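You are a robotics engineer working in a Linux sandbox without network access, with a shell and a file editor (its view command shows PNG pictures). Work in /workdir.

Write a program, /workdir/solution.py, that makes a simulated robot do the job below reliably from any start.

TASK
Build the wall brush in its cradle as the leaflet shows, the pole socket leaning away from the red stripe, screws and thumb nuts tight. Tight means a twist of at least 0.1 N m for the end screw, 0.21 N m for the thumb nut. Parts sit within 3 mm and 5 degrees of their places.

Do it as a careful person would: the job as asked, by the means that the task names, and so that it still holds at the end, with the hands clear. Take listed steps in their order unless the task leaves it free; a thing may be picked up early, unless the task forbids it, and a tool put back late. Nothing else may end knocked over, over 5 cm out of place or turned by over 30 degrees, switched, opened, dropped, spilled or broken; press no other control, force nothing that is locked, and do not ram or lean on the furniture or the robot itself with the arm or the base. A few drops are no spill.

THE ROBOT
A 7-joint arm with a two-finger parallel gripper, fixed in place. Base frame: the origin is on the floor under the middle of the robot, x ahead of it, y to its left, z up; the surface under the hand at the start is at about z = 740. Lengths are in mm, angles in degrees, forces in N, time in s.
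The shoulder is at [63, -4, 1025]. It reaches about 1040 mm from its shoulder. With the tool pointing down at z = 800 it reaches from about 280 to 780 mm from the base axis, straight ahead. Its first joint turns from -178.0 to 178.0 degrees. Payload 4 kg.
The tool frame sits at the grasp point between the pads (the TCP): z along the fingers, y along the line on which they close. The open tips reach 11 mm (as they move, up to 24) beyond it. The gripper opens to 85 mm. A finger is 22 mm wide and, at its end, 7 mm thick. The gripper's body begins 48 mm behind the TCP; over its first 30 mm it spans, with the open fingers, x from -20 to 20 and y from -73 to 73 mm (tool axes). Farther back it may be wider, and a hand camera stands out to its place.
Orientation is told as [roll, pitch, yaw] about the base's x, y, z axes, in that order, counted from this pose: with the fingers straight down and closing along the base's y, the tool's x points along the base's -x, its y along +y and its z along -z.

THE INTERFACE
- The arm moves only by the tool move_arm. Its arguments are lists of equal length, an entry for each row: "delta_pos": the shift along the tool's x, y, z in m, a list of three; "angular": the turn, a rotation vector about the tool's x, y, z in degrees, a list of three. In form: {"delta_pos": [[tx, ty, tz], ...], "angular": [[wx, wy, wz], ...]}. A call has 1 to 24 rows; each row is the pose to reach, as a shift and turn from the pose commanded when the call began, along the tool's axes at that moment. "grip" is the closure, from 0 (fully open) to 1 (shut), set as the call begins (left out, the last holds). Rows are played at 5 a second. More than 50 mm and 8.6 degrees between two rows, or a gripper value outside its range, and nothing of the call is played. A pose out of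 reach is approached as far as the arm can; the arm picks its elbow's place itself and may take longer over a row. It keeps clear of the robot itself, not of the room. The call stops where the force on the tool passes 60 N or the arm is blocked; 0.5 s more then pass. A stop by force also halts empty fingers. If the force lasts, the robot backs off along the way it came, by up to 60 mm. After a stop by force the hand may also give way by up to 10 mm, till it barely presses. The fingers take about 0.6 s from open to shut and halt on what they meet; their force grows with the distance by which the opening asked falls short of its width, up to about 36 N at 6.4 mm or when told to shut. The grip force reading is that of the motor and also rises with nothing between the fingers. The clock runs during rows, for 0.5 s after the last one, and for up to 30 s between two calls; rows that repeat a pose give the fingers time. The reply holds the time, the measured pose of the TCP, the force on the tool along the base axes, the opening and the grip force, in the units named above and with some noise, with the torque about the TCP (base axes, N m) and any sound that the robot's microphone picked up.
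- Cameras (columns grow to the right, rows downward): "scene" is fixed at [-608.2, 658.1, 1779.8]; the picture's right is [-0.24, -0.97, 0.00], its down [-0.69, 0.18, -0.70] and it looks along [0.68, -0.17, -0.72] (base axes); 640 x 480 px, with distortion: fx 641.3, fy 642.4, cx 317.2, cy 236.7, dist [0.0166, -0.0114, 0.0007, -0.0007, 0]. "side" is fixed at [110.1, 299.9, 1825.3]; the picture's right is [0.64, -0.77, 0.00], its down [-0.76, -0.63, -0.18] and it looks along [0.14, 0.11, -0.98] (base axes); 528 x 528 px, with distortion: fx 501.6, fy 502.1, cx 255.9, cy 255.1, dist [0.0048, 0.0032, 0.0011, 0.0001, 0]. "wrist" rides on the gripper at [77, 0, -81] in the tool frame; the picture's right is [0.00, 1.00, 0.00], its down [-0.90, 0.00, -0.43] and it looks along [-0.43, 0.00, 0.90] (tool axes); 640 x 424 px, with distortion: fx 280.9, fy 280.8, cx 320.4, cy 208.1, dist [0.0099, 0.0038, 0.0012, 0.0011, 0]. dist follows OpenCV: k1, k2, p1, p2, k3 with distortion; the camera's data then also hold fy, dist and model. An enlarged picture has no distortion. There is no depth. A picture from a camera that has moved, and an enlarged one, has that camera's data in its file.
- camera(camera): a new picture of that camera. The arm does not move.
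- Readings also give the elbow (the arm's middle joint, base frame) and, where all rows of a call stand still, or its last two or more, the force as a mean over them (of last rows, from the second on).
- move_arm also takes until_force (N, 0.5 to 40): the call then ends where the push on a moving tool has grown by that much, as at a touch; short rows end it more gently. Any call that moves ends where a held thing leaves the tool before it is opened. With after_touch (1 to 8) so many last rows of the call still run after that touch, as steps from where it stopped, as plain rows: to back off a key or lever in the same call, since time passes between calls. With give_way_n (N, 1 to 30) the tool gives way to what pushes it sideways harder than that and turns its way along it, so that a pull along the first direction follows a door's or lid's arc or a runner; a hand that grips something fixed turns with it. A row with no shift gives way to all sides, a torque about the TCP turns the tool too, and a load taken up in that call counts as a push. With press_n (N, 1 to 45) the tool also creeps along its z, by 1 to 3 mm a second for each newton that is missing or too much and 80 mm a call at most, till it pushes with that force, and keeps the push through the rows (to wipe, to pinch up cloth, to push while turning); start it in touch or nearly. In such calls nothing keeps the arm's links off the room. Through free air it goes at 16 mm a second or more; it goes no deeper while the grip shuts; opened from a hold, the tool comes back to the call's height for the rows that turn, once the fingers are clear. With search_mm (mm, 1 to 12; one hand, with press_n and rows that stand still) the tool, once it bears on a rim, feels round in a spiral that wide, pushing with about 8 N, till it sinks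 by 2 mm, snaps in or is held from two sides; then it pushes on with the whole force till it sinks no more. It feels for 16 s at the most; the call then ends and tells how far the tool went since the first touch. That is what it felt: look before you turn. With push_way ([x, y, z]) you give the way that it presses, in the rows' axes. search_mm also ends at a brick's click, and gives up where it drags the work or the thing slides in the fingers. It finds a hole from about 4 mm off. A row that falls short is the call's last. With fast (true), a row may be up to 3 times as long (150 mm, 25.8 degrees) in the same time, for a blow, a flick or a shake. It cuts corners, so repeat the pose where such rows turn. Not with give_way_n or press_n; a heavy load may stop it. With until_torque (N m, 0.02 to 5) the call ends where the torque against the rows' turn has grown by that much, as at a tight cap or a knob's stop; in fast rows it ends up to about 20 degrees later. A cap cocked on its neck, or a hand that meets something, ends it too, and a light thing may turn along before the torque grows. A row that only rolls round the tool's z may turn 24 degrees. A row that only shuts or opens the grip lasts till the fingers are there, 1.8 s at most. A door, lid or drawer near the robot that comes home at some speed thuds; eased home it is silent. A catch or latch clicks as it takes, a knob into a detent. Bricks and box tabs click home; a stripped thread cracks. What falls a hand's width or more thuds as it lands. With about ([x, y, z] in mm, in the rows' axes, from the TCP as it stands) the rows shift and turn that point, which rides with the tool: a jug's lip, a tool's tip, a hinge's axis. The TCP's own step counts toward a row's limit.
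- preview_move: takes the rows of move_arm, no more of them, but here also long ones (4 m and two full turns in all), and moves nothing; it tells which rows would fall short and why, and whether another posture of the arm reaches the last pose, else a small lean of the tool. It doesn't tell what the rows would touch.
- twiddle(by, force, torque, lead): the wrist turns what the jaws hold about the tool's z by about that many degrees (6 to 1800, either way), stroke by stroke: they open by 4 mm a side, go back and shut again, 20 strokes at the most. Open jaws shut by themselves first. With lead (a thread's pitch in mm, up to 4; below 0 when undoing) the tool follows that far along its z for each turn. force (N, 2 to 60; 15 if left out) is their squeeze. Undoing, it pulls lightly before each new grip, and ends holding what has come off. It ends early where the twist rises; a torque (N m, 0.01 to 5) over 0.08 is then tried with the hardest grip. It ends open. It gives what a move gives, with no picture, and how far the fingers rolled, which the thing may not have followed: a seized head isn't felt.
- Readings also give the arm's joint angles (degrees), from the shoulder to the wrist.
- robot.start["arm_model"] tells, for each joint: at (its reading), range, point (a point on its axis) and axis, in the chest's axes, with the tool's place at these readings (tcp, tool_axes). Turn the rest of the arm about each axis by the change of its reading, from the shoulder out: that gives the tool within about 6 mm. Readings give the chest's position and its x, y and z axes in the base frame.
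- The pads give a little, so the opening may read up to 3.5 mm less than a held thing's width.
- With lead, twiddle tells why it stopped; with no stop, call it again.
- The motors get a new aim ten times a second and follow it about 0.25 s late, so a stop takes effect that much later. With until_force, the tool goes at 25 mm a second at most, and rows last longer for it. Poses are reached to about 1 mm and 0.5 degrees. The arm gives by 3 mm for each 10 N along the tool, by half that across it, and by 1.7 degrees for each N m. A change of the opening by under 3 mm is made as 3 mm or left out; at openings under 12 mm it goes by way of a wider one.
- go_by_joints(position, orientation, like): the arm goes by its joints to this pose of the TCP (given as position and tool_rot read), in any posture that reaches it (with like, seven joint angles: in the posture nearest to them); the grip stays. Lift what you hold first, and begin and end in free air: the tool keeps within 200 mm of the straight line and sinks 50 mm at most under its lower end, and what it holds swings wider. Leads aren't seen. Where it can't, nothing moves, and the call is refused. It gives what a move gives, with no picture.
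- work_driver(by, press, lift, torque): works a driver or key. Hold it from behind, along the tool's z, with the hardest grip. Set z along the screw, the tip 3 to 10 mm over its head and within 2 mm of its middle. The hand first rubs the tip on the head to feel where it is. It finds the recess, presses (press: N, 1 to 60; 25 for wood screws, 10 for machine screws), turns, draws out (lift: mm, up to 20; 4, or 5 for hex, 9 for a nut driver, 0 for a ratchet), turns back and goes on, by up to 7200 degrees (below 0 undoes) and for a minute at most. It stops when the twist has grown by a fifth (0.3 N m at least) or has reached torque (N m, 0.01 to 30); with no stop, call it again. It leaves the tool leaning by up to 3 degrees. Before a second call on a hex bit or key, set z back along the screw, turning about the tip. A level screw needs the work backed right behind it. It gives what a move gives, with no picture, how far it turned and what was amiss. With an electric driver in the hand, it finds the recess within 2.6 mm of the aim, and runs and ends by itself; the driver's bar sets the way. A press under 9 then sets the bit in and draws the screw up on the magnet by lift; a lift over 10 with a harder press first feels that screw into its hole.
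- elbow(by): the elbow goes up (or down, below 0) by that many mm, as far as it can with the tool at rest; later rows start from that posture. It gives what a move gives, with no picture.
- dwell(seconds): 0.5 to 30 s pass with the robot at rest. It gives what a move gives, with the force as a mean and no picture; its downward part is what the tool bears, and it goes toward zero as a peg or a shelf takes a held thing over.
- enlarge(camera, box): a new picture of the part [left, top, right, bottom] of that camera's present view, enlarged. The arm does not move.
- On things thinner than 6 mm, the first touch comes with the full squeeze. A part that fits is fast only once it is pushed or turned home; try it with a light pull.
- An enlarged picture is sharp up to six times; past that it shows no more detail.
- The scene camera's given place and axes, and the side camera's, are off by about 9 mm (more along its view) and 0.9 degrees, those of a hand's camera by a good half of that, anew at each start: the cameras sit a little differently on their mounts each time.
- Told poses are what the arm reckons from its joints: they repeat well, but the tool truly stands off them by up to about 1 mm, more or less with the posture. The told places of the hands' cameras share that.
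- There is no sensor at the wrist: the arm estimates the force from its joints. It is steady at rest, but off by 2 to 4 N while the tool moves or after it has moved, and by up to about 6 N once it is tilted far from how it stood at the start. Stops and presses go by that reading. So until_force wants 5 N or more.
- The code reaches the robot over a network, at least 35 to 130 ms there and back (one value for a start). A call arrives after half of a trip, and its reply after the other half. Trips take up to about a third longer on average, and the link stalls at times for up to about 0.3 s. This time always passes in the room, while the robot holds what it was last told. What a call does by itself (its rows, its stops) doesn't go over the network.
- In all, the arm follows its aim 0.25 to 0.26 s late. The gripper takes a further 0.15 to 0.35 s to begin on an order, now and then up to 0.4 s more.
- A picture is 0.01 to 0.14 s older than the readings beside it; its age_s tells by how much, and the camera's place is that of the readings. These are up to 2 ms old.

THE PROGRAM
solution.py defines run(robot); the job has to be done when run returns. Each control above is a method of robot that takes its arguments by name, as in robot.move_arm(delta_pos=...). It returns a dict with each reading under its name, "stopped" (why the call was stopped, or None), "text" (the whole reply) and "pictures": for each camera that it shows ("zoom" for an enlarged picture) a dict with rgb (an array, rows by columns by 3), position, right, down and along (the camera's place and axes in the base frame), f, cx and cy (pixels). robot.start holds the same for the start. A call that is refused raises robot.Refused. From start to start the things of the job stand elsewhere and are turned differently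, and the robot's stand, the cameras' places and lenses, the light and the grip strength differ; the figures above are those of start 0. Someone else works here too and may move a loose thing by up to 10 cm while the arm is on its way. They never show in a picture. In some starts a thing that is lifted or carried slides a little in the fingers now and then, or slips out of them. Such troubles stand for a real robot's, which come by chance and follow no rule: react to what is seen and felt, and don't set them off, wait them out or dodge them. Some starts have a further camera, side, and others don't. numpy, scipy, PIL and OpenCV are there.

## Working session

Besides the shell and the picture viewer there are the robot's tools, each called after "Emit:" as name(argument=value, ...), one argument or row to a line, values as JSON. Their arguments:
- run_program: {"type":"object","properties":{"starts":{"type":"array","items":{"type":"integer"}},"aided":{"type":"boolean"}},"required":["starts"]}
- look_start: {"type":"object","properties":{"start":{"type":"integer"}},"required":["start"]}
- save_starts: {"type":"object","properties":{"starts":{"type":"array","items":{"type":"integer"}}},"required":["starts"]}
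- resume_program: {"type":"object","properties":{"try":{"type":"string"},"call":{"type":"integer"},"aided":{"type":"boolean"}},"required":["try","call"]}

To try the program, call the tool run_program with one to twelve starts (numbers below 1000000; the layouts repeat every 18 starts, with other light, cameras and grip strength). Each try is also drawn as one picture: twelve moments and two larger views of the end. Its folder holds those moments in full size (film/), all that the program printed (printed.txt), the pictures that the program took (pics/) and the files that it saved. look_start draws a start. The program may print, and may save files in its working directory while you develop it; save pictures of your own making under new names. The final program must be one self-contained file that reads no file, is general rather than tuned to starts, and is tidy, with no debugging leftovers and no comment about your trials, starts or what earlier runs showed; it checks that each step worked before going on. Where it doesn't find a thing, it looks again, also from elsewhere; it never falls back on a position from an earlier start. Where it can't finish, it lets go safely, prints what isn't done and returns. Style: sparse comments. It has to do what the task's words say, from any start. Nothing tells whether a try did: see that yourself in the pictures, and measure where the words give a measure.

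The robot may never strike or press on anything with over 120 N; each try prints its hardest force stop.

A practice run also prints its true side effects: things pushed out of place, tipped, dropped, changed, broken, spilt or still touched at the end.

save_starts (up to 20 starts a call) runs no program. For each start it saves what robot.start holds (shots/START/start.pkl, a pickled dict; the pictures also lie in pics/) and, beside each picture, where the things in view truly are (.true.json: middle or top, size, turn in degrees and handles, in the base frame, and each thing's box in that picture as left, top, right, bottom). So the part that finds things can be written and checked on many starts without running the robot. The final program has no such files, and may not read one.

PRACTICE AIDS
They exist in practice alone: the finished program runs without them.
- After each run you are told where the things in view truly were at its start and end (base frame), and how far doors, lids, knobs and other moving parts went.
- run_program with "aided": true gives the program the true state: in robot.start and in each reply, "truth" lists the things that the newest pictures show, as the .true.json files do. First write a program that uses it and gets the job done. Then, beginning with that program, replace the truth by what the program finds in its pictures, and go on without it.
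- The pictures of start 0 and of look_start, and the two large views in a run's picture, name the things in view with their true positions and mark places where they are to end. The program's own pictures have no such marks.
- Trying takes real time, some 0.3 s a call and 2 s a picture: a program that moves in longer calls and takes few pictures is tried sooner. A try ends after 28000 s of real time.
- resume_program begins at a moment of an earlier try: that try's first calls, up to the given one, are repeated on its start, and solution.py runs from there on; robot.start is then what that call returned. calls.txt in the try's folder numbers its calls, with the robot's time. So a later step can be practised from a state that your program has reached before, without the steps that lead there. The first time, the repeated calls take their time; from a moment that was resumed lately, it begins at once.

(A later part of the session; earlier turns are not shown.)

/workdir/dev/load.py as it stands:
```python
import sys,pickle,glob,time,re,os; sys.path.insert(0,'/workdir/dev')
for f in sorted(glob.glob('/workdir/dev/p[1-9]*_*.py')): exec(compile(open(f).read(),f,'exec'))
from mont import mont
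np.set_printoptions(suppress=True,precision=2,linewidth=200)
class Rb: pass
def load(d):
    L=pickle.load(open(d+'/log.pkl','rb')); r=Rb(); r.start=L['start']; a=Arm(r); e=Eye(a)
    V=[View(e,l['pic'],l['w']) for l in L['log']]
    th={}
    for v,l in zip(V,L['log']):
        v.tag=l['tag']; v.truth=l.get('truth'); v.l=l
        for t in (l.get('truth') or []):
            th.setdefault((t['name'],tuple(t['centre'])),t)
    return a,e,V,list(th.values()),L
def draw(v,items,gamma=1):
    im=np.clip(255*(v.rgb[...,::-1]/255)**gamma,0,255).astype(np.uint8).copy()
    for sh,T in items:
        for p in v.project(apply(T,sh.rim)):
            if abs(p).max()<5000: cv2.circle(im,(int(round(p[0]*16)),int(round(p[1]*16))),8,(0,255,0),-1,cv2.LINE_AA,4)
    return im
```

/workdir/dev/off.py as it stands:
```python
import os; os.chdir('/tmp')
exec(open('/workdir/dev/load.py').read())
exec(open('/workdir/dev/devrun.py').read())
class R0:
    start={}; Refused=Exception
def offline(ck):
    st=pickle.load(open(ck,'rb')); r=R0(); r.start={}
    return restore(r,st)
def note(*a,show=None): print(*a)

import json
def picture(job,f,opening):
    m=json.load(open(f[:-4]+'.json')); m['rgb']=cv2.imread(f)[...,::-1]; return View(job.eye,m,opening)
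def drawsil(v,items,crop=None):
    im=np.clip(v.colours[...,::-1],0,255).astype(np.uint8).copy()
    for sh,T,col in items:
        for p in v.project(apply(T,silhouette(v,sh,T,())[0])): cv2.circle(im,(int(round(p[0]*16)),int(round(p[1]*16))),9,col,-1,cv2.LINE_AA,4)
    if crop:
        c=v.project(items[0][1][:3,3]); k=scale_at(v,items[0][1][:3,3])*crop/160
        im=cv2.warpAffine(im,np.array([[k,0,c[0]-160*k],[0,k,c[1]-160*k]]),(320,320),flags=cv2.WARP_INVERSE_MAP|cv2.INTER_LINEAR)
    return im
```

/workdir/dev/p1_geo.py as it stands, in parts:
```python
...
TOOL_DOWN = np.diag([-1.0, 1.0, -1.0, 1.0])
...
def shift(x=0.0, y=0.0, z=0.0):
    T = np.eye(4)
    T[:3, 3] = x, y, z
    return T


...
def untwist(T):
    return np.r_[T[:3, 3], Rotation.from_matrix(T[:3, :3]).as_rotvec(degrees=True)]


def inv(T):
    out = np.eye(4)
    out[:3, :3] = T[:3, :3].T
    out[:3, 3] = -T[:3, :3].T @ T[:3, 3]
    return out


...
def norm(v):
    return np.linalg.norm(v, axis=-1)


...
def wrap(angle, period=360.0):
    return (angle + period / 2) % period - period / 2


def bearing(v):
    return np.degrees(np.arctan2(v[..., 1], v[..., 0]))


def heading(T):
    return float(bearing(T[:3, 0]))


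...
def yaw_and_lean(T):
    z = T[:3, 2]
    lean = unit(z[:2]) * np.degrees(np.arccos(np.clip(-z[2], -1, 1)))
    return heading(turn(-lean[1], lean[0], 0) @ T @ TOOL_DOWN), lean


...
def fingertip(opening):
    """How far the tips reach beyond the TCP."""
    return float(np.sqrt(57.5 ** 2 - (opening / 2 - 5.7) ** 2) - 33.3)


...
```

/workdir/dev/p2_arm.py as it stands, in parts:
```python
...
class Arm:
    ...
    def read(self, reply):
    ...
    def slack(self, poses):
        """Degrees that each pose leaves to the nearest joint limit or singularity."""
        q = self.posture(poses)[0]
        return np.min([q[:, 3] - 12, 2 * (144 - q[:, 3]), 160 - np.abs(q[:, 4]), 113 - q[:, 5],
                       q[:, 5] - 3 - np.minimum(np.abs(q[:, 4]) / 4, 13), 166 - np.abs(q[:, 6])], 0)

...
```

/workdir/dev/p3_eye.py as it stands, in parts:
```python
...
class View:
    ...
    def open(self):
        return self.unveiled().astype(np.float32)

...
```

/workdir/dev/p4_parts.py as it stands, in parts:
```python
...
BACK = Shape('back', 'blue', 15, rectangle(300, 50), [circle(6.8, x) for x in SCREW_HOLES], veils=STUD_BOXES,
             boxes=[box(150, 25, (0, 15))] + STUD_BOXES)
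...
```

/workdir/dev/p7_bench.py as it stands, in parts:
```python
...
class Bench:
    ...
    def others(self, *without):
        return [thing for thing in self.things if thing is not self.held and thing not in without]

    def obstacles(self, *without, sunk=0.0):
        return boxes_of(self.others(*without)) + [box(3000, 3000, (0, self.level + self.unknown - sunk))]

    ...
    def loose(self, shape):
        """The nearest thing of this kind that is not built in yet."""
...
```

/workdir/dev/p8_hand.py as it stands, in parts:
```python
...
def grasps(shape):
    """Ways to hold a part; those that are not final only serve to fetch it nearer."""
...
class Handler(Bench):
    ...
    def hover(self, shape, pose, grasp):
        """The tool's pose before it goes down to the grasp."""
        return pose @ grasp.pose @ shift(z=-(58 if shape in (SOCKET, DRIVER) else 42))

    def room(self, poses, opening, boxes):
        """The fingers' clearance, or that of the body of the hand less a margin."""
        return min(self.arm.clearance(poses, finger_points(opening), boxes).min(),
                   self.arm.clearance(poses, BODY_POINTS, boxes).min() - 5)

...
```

View /tmp/m.png

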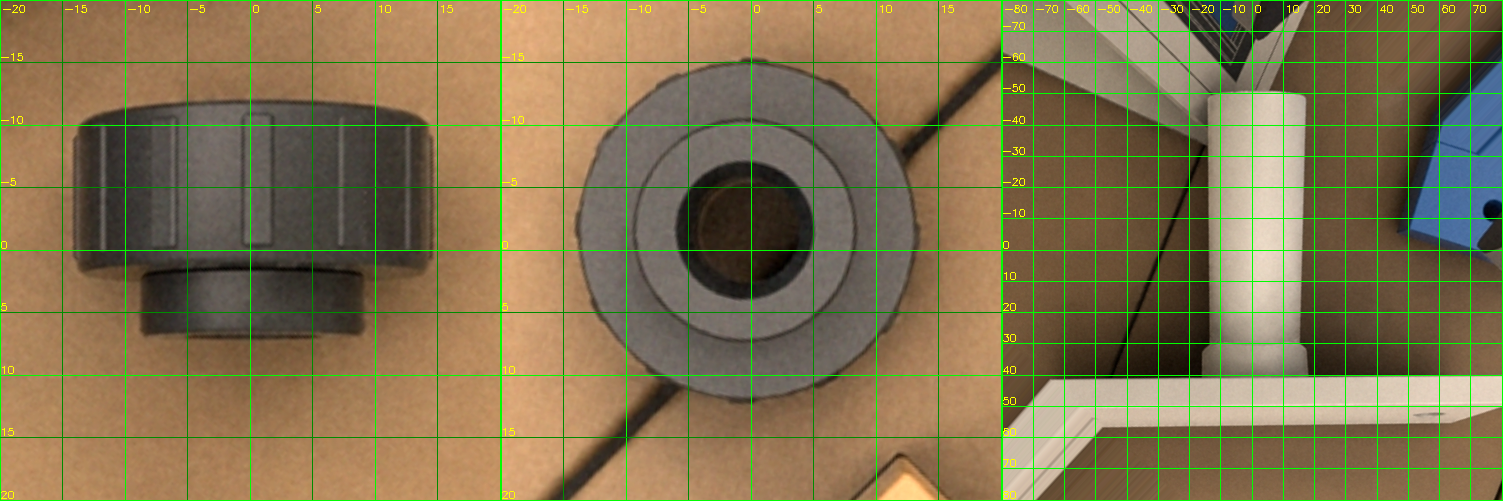

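```bash
cd /workdir; ls runs/020_start21/ck* runs/020_start23/ck* | tail -20 | tr '\n' ' '; cat > /tmp/b.py <<'E'
exec(open('/workdir/dev/off.py').read())
import glob
for s in (21,23):
    job=offline(sorted(glob.glob(f'/workdir/runs/020_start{s}/ck*'))[-1])
    C=inv(job.cradle.pose); print(s,[(t.shape.name,untwist(C@t.pose)[[0,1,5]].round()) for t in job.things if not t.built])
    th=job.loose(BACK); print('r',norm((th.place-job.arm.shoulder)[:2]),'angle to radial',wrap(heading(th.pose)-bearing(th.place-job.arm.shoulder),180))
    ch=grasps(BACK); boxes=job.obstacles(th,sunk=10)
    for g in ch:
        T=th.pose@g.pose; H=job.hover(BACK,th.pose,g); sl=job.arm.slack([T,H])
        if abs(g.pose[0,3])<60 and sl.min()>-20 and round(yaw_and_lean(g.pose)[1][0])%8==0 and abs((g.pose@[0,0,fingertip(50),1])[0])<1:
            way=[T,T@shift(z=-20),H]
            print(untwist(g.pose@TOOL_DOWN),sl,[ (t.shape.name,round(float(job.room(way,66,t.boxes)))) for t in job.others(th) if job.room(way,66,t.boxes)<8])
E
python3 /tmp/b.py
```

```text
runs/020_start21/ck_0049_1.pkl runs/020_start21/ck_0073_2.pkl runs/020_start21/ck_0096_3.pkl runs/020_start21/ck_0120_4.pkl runs/020_start21/ck_0146_5.pkl runs/020_start21/ck_0171_6.pkl runs/020_start21/ck_0195_7.pkl runs/020_start21/ck_0199_7.pkl runs/020_start23/ck_0040_1.pkl runs/020_start23/ck_0060_2.pkl runs/020_start23/ck_0083_3.pkl runs/020_start23/ck_0124_4.pkl runs/020_start23/ck_0148_5.pkl runs/020_start23/ck_0172_6.pkl runs/020_start23/ck_0199_7.pkl runs/020_start23/ck_0203_7.pkl 21 [('leaflet', array([-32., 232.,  -6.])), ('tool block', array([397., -61., 100.])), ('screwdriver', array([397., -61., 100.])), ('back', array([ -4.,  90., 179.])), ('socket', array([317., 225.,  89.])), ('frame rest', array([  54., -155.,    3.])), ('screw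 block', array([249., -35.,  -0.])), ('thumb nut', array([ 272., -105.,   -1.])), ('thumb nut', array([223.,  99.,   4.])), ('screw', array([297.,  46.,  -8.])), ('screw', array([ 41., -93.,  96.]))]
r 662.3883205909162 angle to radial 89.62111937243014
[ -8.5   0.   25.5   0.  -24.    0. ] [35.1 32.6] [('cradle', 5), ('frame', -1), ('yellow block', 6), ('black block', 5)]
[ -5.8   0.   25.1   0.  -16.    0. ] [37.5 35.6] [('cradle', 5), ('frame', -1), ('yellow block', 6), ('black block', 5)]
[-2.9  0.  24.2  0.  -8.   0. ] [39.  37.3] [('cradle', 5), ('frame', -1), ('yellow block', 6), ('black block', 8)]
[ 0.   0.  22.9  0.   0.   0. ] [39.4 37.8] [('cradle', 5), ('frame', -1), ('yellow block', 6)]
[ 2.9  0.  24.2  0.   8.   0. ] [38.7 37. ] [('cradle', 5), ('frame', 0), ('yellow block', 6), ('black block', 6)]
[ 5.8  0.  25.1  0.  16.   0. ] [37.1 35. ] [('cradle', 5), ('frame', 0), ('yellow block', 6), ('black block', 6)]
[ 8.5  0.  25.5  0.  24.   0. ] [34.4 31.8] [('cradle', 5), ('frame', 0), ('yellow block', 7), ('black block', 6)]
[11.1  0.  25.5  0.  32.   0. ] [30.5 27.2] [('cradle', 5), ('frame', 0), ('yellow block', 7), ('black block', 5)]
[  8.5  -0.   25.5  37.4  -0.  176.1] [34.4 31.8] [('cradle', 5), ('frame', 0), ('yellow block', 7), ('black block', 6)]
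[  5.8  -0.   25.1  25.1  -0.  178.2] [37.1 35. ] [('cradle', 5), ('frame', 0), ('yellow block', 6), ('black block', 6)]
[  2.9  -0.   24.2  12.6  -0.  179.6] [38.7 37. ] [('cradle', 5), ('frame', 0), ('yellow block', 6), ('black block', 6)]
[  0.    0.   22.9   0.    0.  180. ] [39.4 37.8] [('cradle', 5), ('frame', -1), ('yellow block', 6)]
[ -2.9   0.   24.2 -12.6   0.  179.6] [39.  37.3] [('cradle', 5), ('frame', -1), ('yellow block', 6), ('black block', 8)]
[ -5.8   0.   25.1 -25.1   0.  178.2] [37.5 35.6] [('cradle', 5), ('frame', -1), ('yellow block', 6), ('black block', 5)]
[ -8.5   0.   25.5 -37.4   0.  176.1] [35.1 32.6] [('cradle', 5), ('frame', -1), ('yellow block', 6), ('black block', 5)]
[-11.1   0.   25.5 -49.6   0.  173. ] [31.5 28.4] [('cradle', 5), ('frame', -1), ('yellow block', 7), ('black block', 4)]
23 [('leaflet', array([-108.,  256.,   -4.])), ('tool block', array([372., -84., 112.])), ('screwdriver', array([372., -84., 112.])), ('back', array([ -40.,  106., -180.])), ('socket', array([ 232.,  193., -136.])), ('frame rest', array([ -24., -141.,   13.])), ('screw block', array([248., -35.,  -0.])), ('thumb nut', array([243., -99.,   1.])), ('thumb nut', array([ 259., -160.,   -3.])), ('screw', array([ 188., -118., -132.])), ('screw', array([ 124., -175., -104.]))]
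r 733.7924626461675 angle to radial 83.808528357015
[ -8.5   0.   25.5   0.  -24.    0. ] [ -1.2 -12. ] []
[ -5.8   0.   25.1   0.  -16.    0. ] [ 1.  -5.6] []
[-2.9  0.  24.2  0.  -8.   0. ] [ -0.7 -12. ] []
[ 0.   0.  22.9  0.   0.   0. ] [-12. -12.] []
[ 2.9  0.  24.2  0.   8.   0. ] [-12. -12.] []
[ 5.8  0.  25.1  0.  16.   0. ] [-12. -12.] []
[ 8.5  0.  25.5  0.  24.   0. ] [-12. -12.] []
[11.1  0.  25.5  0.  32.   0. ] [-12. -12.] []
[  8.5  -0.   25.5  37.4  -0.  176.1] [-12. -12.] []
[  5.8  -0.   25.1  25.1  -0.  178.2] [-12. -12.] []
[  2.9  -0.   24.2  12.6  -0.  179.6] [-12. -12.] []
[  0.    0.   22.9   0.    0.  180. ] [-12. -12.] []
[ -2.9   0.   24.2 -12.6   0.  179.6] [ -0.7 -12. ] []
[ -5.8   0.   25.1 -25.1   0.  178.2] [ 1.  -5.6] []
[ -8.5   0.   25.5 -37.4   0.  176.1] [ -1.2 -12. ] []
[-11.1   0.   25.5 -49.6   0.  173. ] [-12. -12.] []
```

View /workdir/runs/020_start21/film.png

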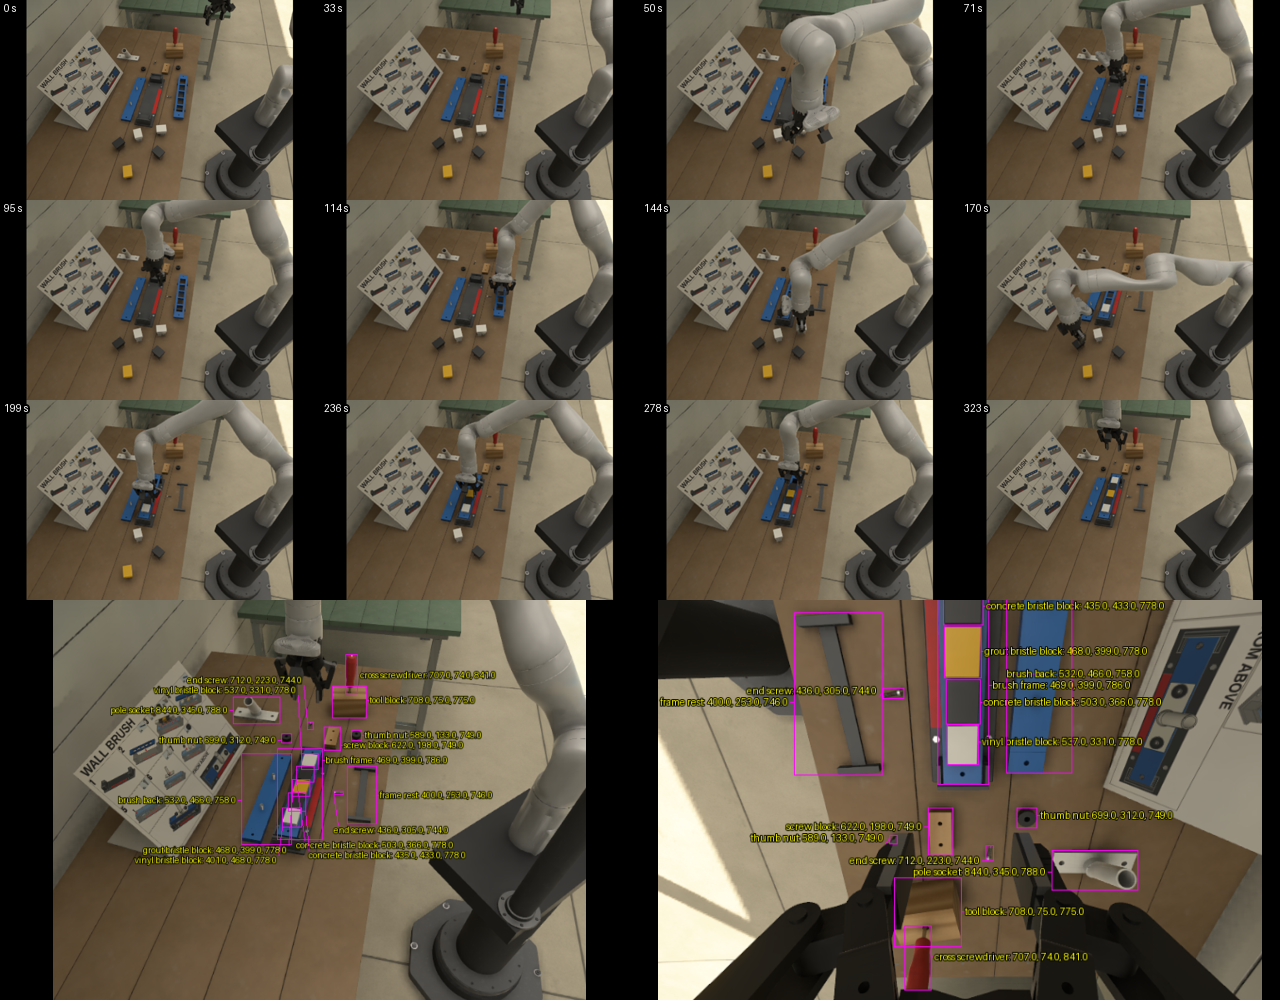

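```bash
cd /workdir; for s in 19 20 21 23 24 25 26 27; do grep -B1 "== done" runs/020_start$s/notes.txt | grep remeasure | sed "s/^/$s /" ; done | cut -c1-130 | sort -k4,4 -s | awk '{$3="";print}' | sed -E 's/ +/ /g'; grep -h " lower \| feel " runs/020_start*/notes.txt | grep -v "nut" | sed -E 's/stopped in row [0-9]+: the force o[n ]*/F/' | awk '{print}' | grep -B1 " feel " | cut -c1-60,300-460 | head -40
```

```text
19 207 back 1.00 [ 1.7 0.2 -0. 0. 0. 0.2] [true [0.4 2. 0.5] y0 t0]
20 196 back 1.00 [-0.9 0.5 -0. -0. 0. -0. ] [true [-0.6 1. 0.5] y-0 t0]
24 225 back 1.00 [ 2.8 2. 0. -0. -0. 0.2] [true [ 0.9 -0.8 0.5] y0 t0]
25 239 back 0.99 [ 1.4 0.3 -0. -0. -0. 0.1] [true [0.9 1.9 0.5] y-0 t0]
26 223 back 1.00 [ 3. 2.1 0. -0. -0. 0.2] [true [ 1.4 -1.4 0.5] y-0 t0]
27 246 back 0.99 [-0.1 0.9 -0. 0. -0. 0.1] [true [-1.3 -0.9 0.5] y0 t0]
19 106 black block 0.87 [-0.3 0.2 -0. -0. -0. -0.2] [true [1.2 0.8 0. ] y0 t0]
19 151 black block 1.00 [ 0.5 -1.8 0. 0. 0. 0.3] [true [-0.2 1.6 0. ] y-0 t0]
20 101 black block 0.88 [ 0.4 -1.1 0. 0. 0. 0.3] [true [-0.7 1.2 -0. ] y-0 t0]
20 149 black block 0.87 [ 0.3 -0.2 0. -0. 0. 0.3] [true [-1. 1.5 -0. ] y1 t0]
21 120 black block 0.71 [-0.6 -1.1 0. 0. -0. 0.2] [true [ 0.6 -0.5 0. ] y-0 t0]
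21 171 black block 0.92 [-0.6 -0.3 -0. 0. -0. -0. ] [true [ 0.8 -0.3 0. ] y0 t0]
23 124 black block 0.76 [-2.9 -0.7 -0. 0. -0. 0.1] [true [ 2.4 -2.7 0. ] y-0 t0]
23 172 black block 0.90 [ 0.2 -0.3 -0. -0. -0. 0. ] [true [-0. -1.2 0. ] y0 t0]
24 114 black block 0.90 [-0.7 -0. -0. 0. 0. -0.2] [true [ 1.4 -1. -0. ] y0 t0]
24 177 black block 0.86 [ 0.4 0.1 0. 0. -0. -0.4] [true [ 0.8 -1.2 -0. ] y-0 t0]
25 109 black block 1.00 [-0.8 -1.5 -0. 0. 0. 0.3] [true [0.6 1.4 0. ] y-0 t0]
25 190 black block 0.92 [-0.7 -0.9 -0. 0. 0. -0.1] [true [ 1.5 0.7 -0. ] y0 t0]
26 115 black block 0.64 [-0. -0.3 0. 0. 0. -0.1] [true [ 1.3 -0.8 -0. ] y0 t0]
26 176 black block 0.92 [-0.3 -0.8 0. 0. -0. 0.2] [true [ 0.5 -1.1 -0. ] y0 t0]
27 114 black block 0.83 [ 0.2 -0.3 0. -0. 0. 0.2] [true [-1.2 -0.8 -0. ] y-0 t0]
27 194 black block 0.91 [-0.5 0.2 0. 0. -0. -0.3] [true [-1.4 -1.3 -0. ] y-0 t0]
19 57 frame 0.99 [ 0.2 0.7 -0. 0. 0. -0.1] [true [1.1 0.6 0. ] y0 t0]
20 57 frame 1.00 [ 0.5 1. -0. 0. 0. -0. ] [true [-1.4 1.5 0. ] y0 t0]
21 73 frame 0.94 [-0.9 -0.2 -0. 0. 0. -0. ] [true [ 0.1 -0.3 0. ] y0 t0]
23 60 frame 0.81 [ 0.2 -0. -0. 0. 0. -0.3] [true [ 0.5 -0.2 0. ] y0 t0]
24 56 frame 1.00 [-0.4 -0.2 -0. 0. 0. 0.2] [true [ 1.2 -1.1 -0. ] y-0 t0]
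25 58 frame 0.92 [ 0.9 0.5 -0. 0. 0. -0.1] [true [1. 2.1 0. ] y0 t0]
26 67 frame 0.98 [-1.2 -0.9 0. 0. -0. 0. ] [true [ 1.1 -1.9 -0. ] y-0 t0]
27 63 frame 1.00 [ 1. 0.5 0. 0. -0. -0.1] [true [-1.4 -0.6 -0. ] y0 t0]
19 342 socket 1.00 [ 1.4 -1.3 0. 0. -0. 0. ] [true [0.4 1.9 0.3] y0 t0]
20 323 socket 0.81 [-0.6 0.3 0. 0. 0. -0. ] [true [-0.6 1.9 0.3] y0 t0]
24 357 socket 0.74 [-1.2 -1. 0. 0. -0. -0.1] [true [1. 0.3 0.3] y-0 t0]
26 365 socket 0.78 [ 0.5 -0.3 0. -0. 0. -0.2] [true [ 2. -1.6 0.3] y-0 t0]
19 85 white block 0.97 [-0.1 0.3 -0. -0. 0. -0. ] [true [0.6 0.8 0. ] y0 t0]
19 180 white block 1.00 [-0.5 0.5 0. -0. -0. 0.2] [true [1.1 0.4 0. ] y0 t0]
20 78 white block 1.00 [ 0.8 -0.3 0. 0. 0. -0.2] [true [-1.5 1.7 -0. ] y0 t0]
20 174 white block 1.00 [-0.6 1.8 0. -0. 0. 0. ] [true [-0.7 2.2 -0. ] y-0 t0]
21 96 white block 1.00 [ 0.2 1.1 -0. -0. -0. -0.4] [true [ 0.2 -0.1 0. ] y-0 t0]
21 195 white block 1.00 [-0.3 -0.5 -0. 0. 0. 0.2] [true [ 1.1 -1. 0. ] y0 t0]
23 83 white block 1.00 [-0.2 0.9 0. -0. 0. 0.6] [true [ 0.4 -0.9 -0. ] y-0 t0]
23 199 white block 1.00 [ 0.1 -0.2 -0. 0. 0. -0.2] [true [ 0. -1.4 0. ] y0 t0]
24 85 white block 1.00 [-0.3 -0.2 0. 0. 0. 0.1] [true [ 1.3 -1.6 -0. ] y-0 t0]
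24 202 white block 1.00 [-0.6 0.4 0. -0. 0. -0. ] [true [ 0.8 -1.1 -0. ] y0 t0]
25 80 white block 1.00 [ 0.6 0.1 0. 0. 0. -0.1] [true [ 1. 1.5 -0. ] y0 t0]
25 214 white block 1.00 [ 1.1 0.3 0. 0. 0. -0.2] [true [ 1.4 1.7 -0. ] y0 t0]
26 92 white block 1.00 [-0.5 0.9 0. -0. 0. 0.2] [true [ 0.8 -1.3 -0. ] y-0 t0]
26 200 white block 1.00 [ 0.3 1.9 0. -0. 0. 0.2] [true [ 0.6 -1.3 -0. ] y-0 t0]
27 90 white block 1.00 [-1.6 0.3 -0. 0. 0. 0.1] [true [-0.9 -1.2 0. ] y-0 t0]
27 218 white block 1.00 [-0.8 0.4 0. -0. -0. -0.1] [true [-1.2 -1. -0. ] y0 t0]
19 127 yellow block 1.00 [-0.1 0.5 0. -0. -0. 0.9] [true [0.9 0.6 0. ] y0 t0]
20 126 yellow block 1.00 [ 0.5 -1.3 0. 0. 0. -0.3] [true [-1.2 1.9 -0. ] y0 t0]
21 146 yellow block 0.99 [-0.6 -0.8 -0. 0. 0. -0.1] [true [-0. -1.4 0. ] y0 t0]
23 148 yellow block 1.00 [ 1.8 -1.6 0. 0. 0. 0. ] [true [ 0.8 -0.9 0. ] y0 t0]
24 153 yellow block 1.00 [ 0.2 -0.4 0. 0. 0. 0.1] [true [ 1. -1.1 -0. ] y0 t0]
25 164 yellow block 0.90 [ 1. 0.2 -0. -0. 0. 0.3] [true [ 1.3 2.4 -0. ] y-0 t0]
26 135 yellow block 1.00 [-0.5 -1.1 0. 0. 0. -0.1] [true [ 1.1 -1.3 -0. ] y0 t0]
27 151 yellow block 1.00 [-0.7 0.1 0. -0. -0. 0.5] [true [-1.5 -1.1 -0. ] y-0 t0]
229 lower screw F[-1.8  0.2  1.7] [ 7.7  0.1  1.2 -0.2 -0.1 
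230 feel clock: 386.9 | position: [283.2, 495.9, 831.2] | to.0, 1024.8] | chest axes: [[1.0, 0.0, 0.0], [0.0, 1.0, 0.0], [0.0, 0.0, 1.0]] | stopped in row 2: it sank and bears again, or is held from two sides; the command
--
339 lower socket F[-0.7  0.3  0.6] [-0.8  0.1  1.3 -0.1  0.2
383 feel clock: 1029.0 | position: [363.5, 436.9, 862.9] | t024.8] | chest axes: [[1.0, 0.0, 0.0001], [0.0, 1.0, 0.0001], [-0.0001, -0.0001, 1.0]] [-3.6  1.6  4.7] [-6.3 -2.  11.5 -0.6  0.6  0.4]
392 feel clock: 1054.2 | position: [354.3, 430.4, 862.9] | t024.9] | chest axes: [[1.0, 0.0, 0.0001], [0.0, 1.0, 0.0003], [-0.0001, -0.0003, 1.0]] [ 0.5 -6.7  8.9] [ 4.9 -2.7 17.5 -0.2  0.9 -0.3]
421 feel clock: 1118.3 | position: [361.3, 431.2, 869.5] | t024.9] | chest axes: [[1.0, 0.0, 0.0001], [0.0, 1.0, 0.0001], [-0.0001, -0.0001, 1.0]] [0.  2.1 6.1] [ 3.6  1.5 16.8  0.5  0.1 -1.2]
429 feel clock: 1142.7 | position: [352.7, 435.9, 862.7] | t024.7] | chest axes: [[1.0, 0.0, 0.0001], [0.0, 1.0, 0.0002], [-0.0001, -0.0002, 1.0]] [ 1.8 -4.5  5. ] [-5.7 -2.  10.2  0.4  0.4 -0. ]
457 feel clock: 1201.1 | position: [360.8, 438.8, 863.3] | t024.7] | chest axes: [[1.0, 0.0, 0.0001], [0.0, 1.0, 0.0001], [-0.0001, -0.0001, 1.0]] [-2.4 -2.6  4.6] [-2.7  5.9 11.5  0.6  0.  -1. ]
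466 feel clock: 1226.5 | position: [355.5, 437.8, 862.9] | t024.8] | chest axes: [[1.0, 0.0, 0.0002], [0.0, 1.0, 0.0003], [-0.0002, -0.0003, 1.0]] [-3.9 -6.9  7.1] [-5.6  0.5 16.9  0.1  0.2  0. ]
494 feel clock: 1284.2 | position: [364.0, 438.3, 862.9] | t024.9] | chest axes: [[1.0, 0.0, 0.0002], [0.0, 1.0, 0.0001], [-0.0002, -0.0001, 1.0]] [-2.3 -0.1  5.8] [-0.5  5.6 11.   0.2  0.1 -0.4]
503 feel clock: 1309.6 | position: [354.6, 436.2, 862.9] | t024.7] | chest axes: [[1.0, 0.0, 0.0001], [0.0, 1.0, 0.0002], [-0.0001, -0.0002, 1.0]] [ 0.8 -2.8  8.4] [-4.6 -2.3 17.6  0.7 -0.  -0.1]
--
170 lower white block F[ 0.7  0.5 -0.7] [-1.   0.3 11.  -0.1
171 feel clock: 293.6 | position: [538.1, 333.4, 816.2] | to024.8] | chest axes: [[1.0, 0.0, 0.0001], [0.0, 1.0, 0.0002], [-0.0001, -0.0002, 1.0]] [-0.3 -4.7  7.4] [-2.4  2.6  0.4 -0.5 -0.2  0. ]
--
319 lower socket F[-0.5  0.6  3. ] [-0.   1.  21.3  0.3  0.1
320 feel clock: 867.4 | position: [486.9, 417.7, 874.5] | to.1, 1024.8] | chest axes: [[1.0, 0.0, 0.0], [0.0, 1.0, 0.0], [0.0, 0.0, 1.0]] | stopped in row 2: it sank and bears again, or is held from two sides; the command
359 feel clock: 948.7 | position: [437.8, 431.8, 868.9] | to 0.1, 1024.8] | chest axes: [[1.0, 0.0, 0.0001], [0.0, 1.0, 0.0], [-0.0001, 0.0, 1.0]] [0.9 2.7 5.8] [ 4.   1.1 17.   0.6 -0.1 -0.9]
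366 feel clock: 971.8 | position: [428.9, 433.1, 863.2] | to024.8] | chest axes: [[1.0, 0.0, 0.0001], [0.0, 1.0, 0.0002], [-0.0001, -0.0002, 1.0]] [ 2.6 -4.7  9.3] [-2.7 -4.8 11.6  0.6 -0.1 -0.1]
394 feel clock: 1030.1 | position: [431.8, 438.6, 863.2] | t024.8] | chest axes: [[1.0, 0.0, 0.0002], [0.0, 1.0, 0.0002], [-0.0002, -0.0002, 1.0]] [-3.4 -4.7 10.3] [-2.8  3.3 11.3  0.3 -0.1  0.8]
403 feel clock: 1055.6 | position: [425.8, 433.4, 863.0] | t024.8] | chest axes: [[1.0, 0.0, 0.0001], [0.0, 1.0, 0.0002], [-0.0001, -0.0002, 1.0]] [ 1.6 -2.4 10. ] [-2.3 -4.1 17.8  0.9 -0.   0.1]
431 feel clock: 1115.3 | position: [432.4, 437.3, 862.8] | t024.8] | chest axes: [[1.0, 0.0, 0.0001], [0.0, 1.0, 0.0002], [-0.0001, -0.0002, 1.0]] [ 3.7 -3.9  9.9] [-1.7  1.5 10.8  0.3 -0.   0.5]
438 feel clock: 1138.3 | position: [440.0, 434.0, 863.0] | t 0.2, 1024.8] | chest axes: [[1.0, 0.0, 0.0001], [0.0, 1.0, 0.0], [-0.0001, 0.0, 1.0]] [2.1 5.9 7.6] [ 3.5  1.3 12.   0.9  0.2 -0.3]
469 feel clock: 1202.3 | position: [434.1, 437.9, 862.7] | t024.8] | chest axes: [[1.0, 0.0, 0.0002], [0.0, 1.0, 0.0002], [-0.0002, -0.0002, 1.0]] [-1.9 -4.3  8.6] [-0.2  5.  11.2  0.7 -0.4  0.7]
478 feel clock: 1227.5 | position: [434.9, 431.4, 862.8] | t024.9] | chest axes: [[1.0, 0.0, 0.0001], [0.0, 1.0, -0.0001], [-0.0001, 0.0001, 1.0]] [-1.   8.6  8.5] [ 3.6 -0.2 18.6  1.8  0.1 -0.6]
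--
79 lower white block F[-0.4 -0.9  0.1] [ 1.  -0.7 11.9 -0.  
80 feel clock: 124.8 | position: [401.3, 540.2, 817.3] | too0, 1024.8] | chest axes: [[1.0, 0.0, 0.0], [0.0, 1.0, 0.0], [0.0, 0.0, 1.0]] | stopped in row 2: it sank and bears again, or is held from two sides; the commande
--
144 lower yellow block F[-0.7 -2.4  1.2] [ 0.4 -0.6 10.6 -0.
145 feel clock: 233.5 | position: [467.7, 469.6, 817.8] | to.0, 1024.8] | chest axes: [[1.0, 0.0, 0.0], [0.0, 1.0, 0.0], [0.0, 0.0, 1.0]] | stopped in row 2: it sank and bears again, or is held from two sides; the command
--
105 lower black block F[ 1.4 -0.5  2. ] [ 1.   0.2  2.4 -0. 
106 feel clock: 178.7 | position: [320.6, 476.0, 819.1] | to.0, 1024.7] | chest axes: [[1.0, 0.0, 0.0], [0.0, 1.0, 0.0], [0.0, 0.0, 1.0]] | stopped in row 2: it sank and bears again, or is held from two sides; the command
--
219 lower back F[-1.1  2.   1. ] [-0.   0.6  5.6  0.1 -0.1 -
220 feel clock: 368.3 | position: [368.7, 432.8, 814.2] | to.0, 1024.7] | chest axes: [[1.0, 0.0, 0.0], [0.0, 1.0, 0.0], [0.0, 0.0, 1.0]] | stopped in row 2: it sank and bears again, or is held from two sides; the command
--
283 lower screw F[0.5 3.1 3. ] [ 7.8 -0.2  1.3 -0.3 -0.6 -0.
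```

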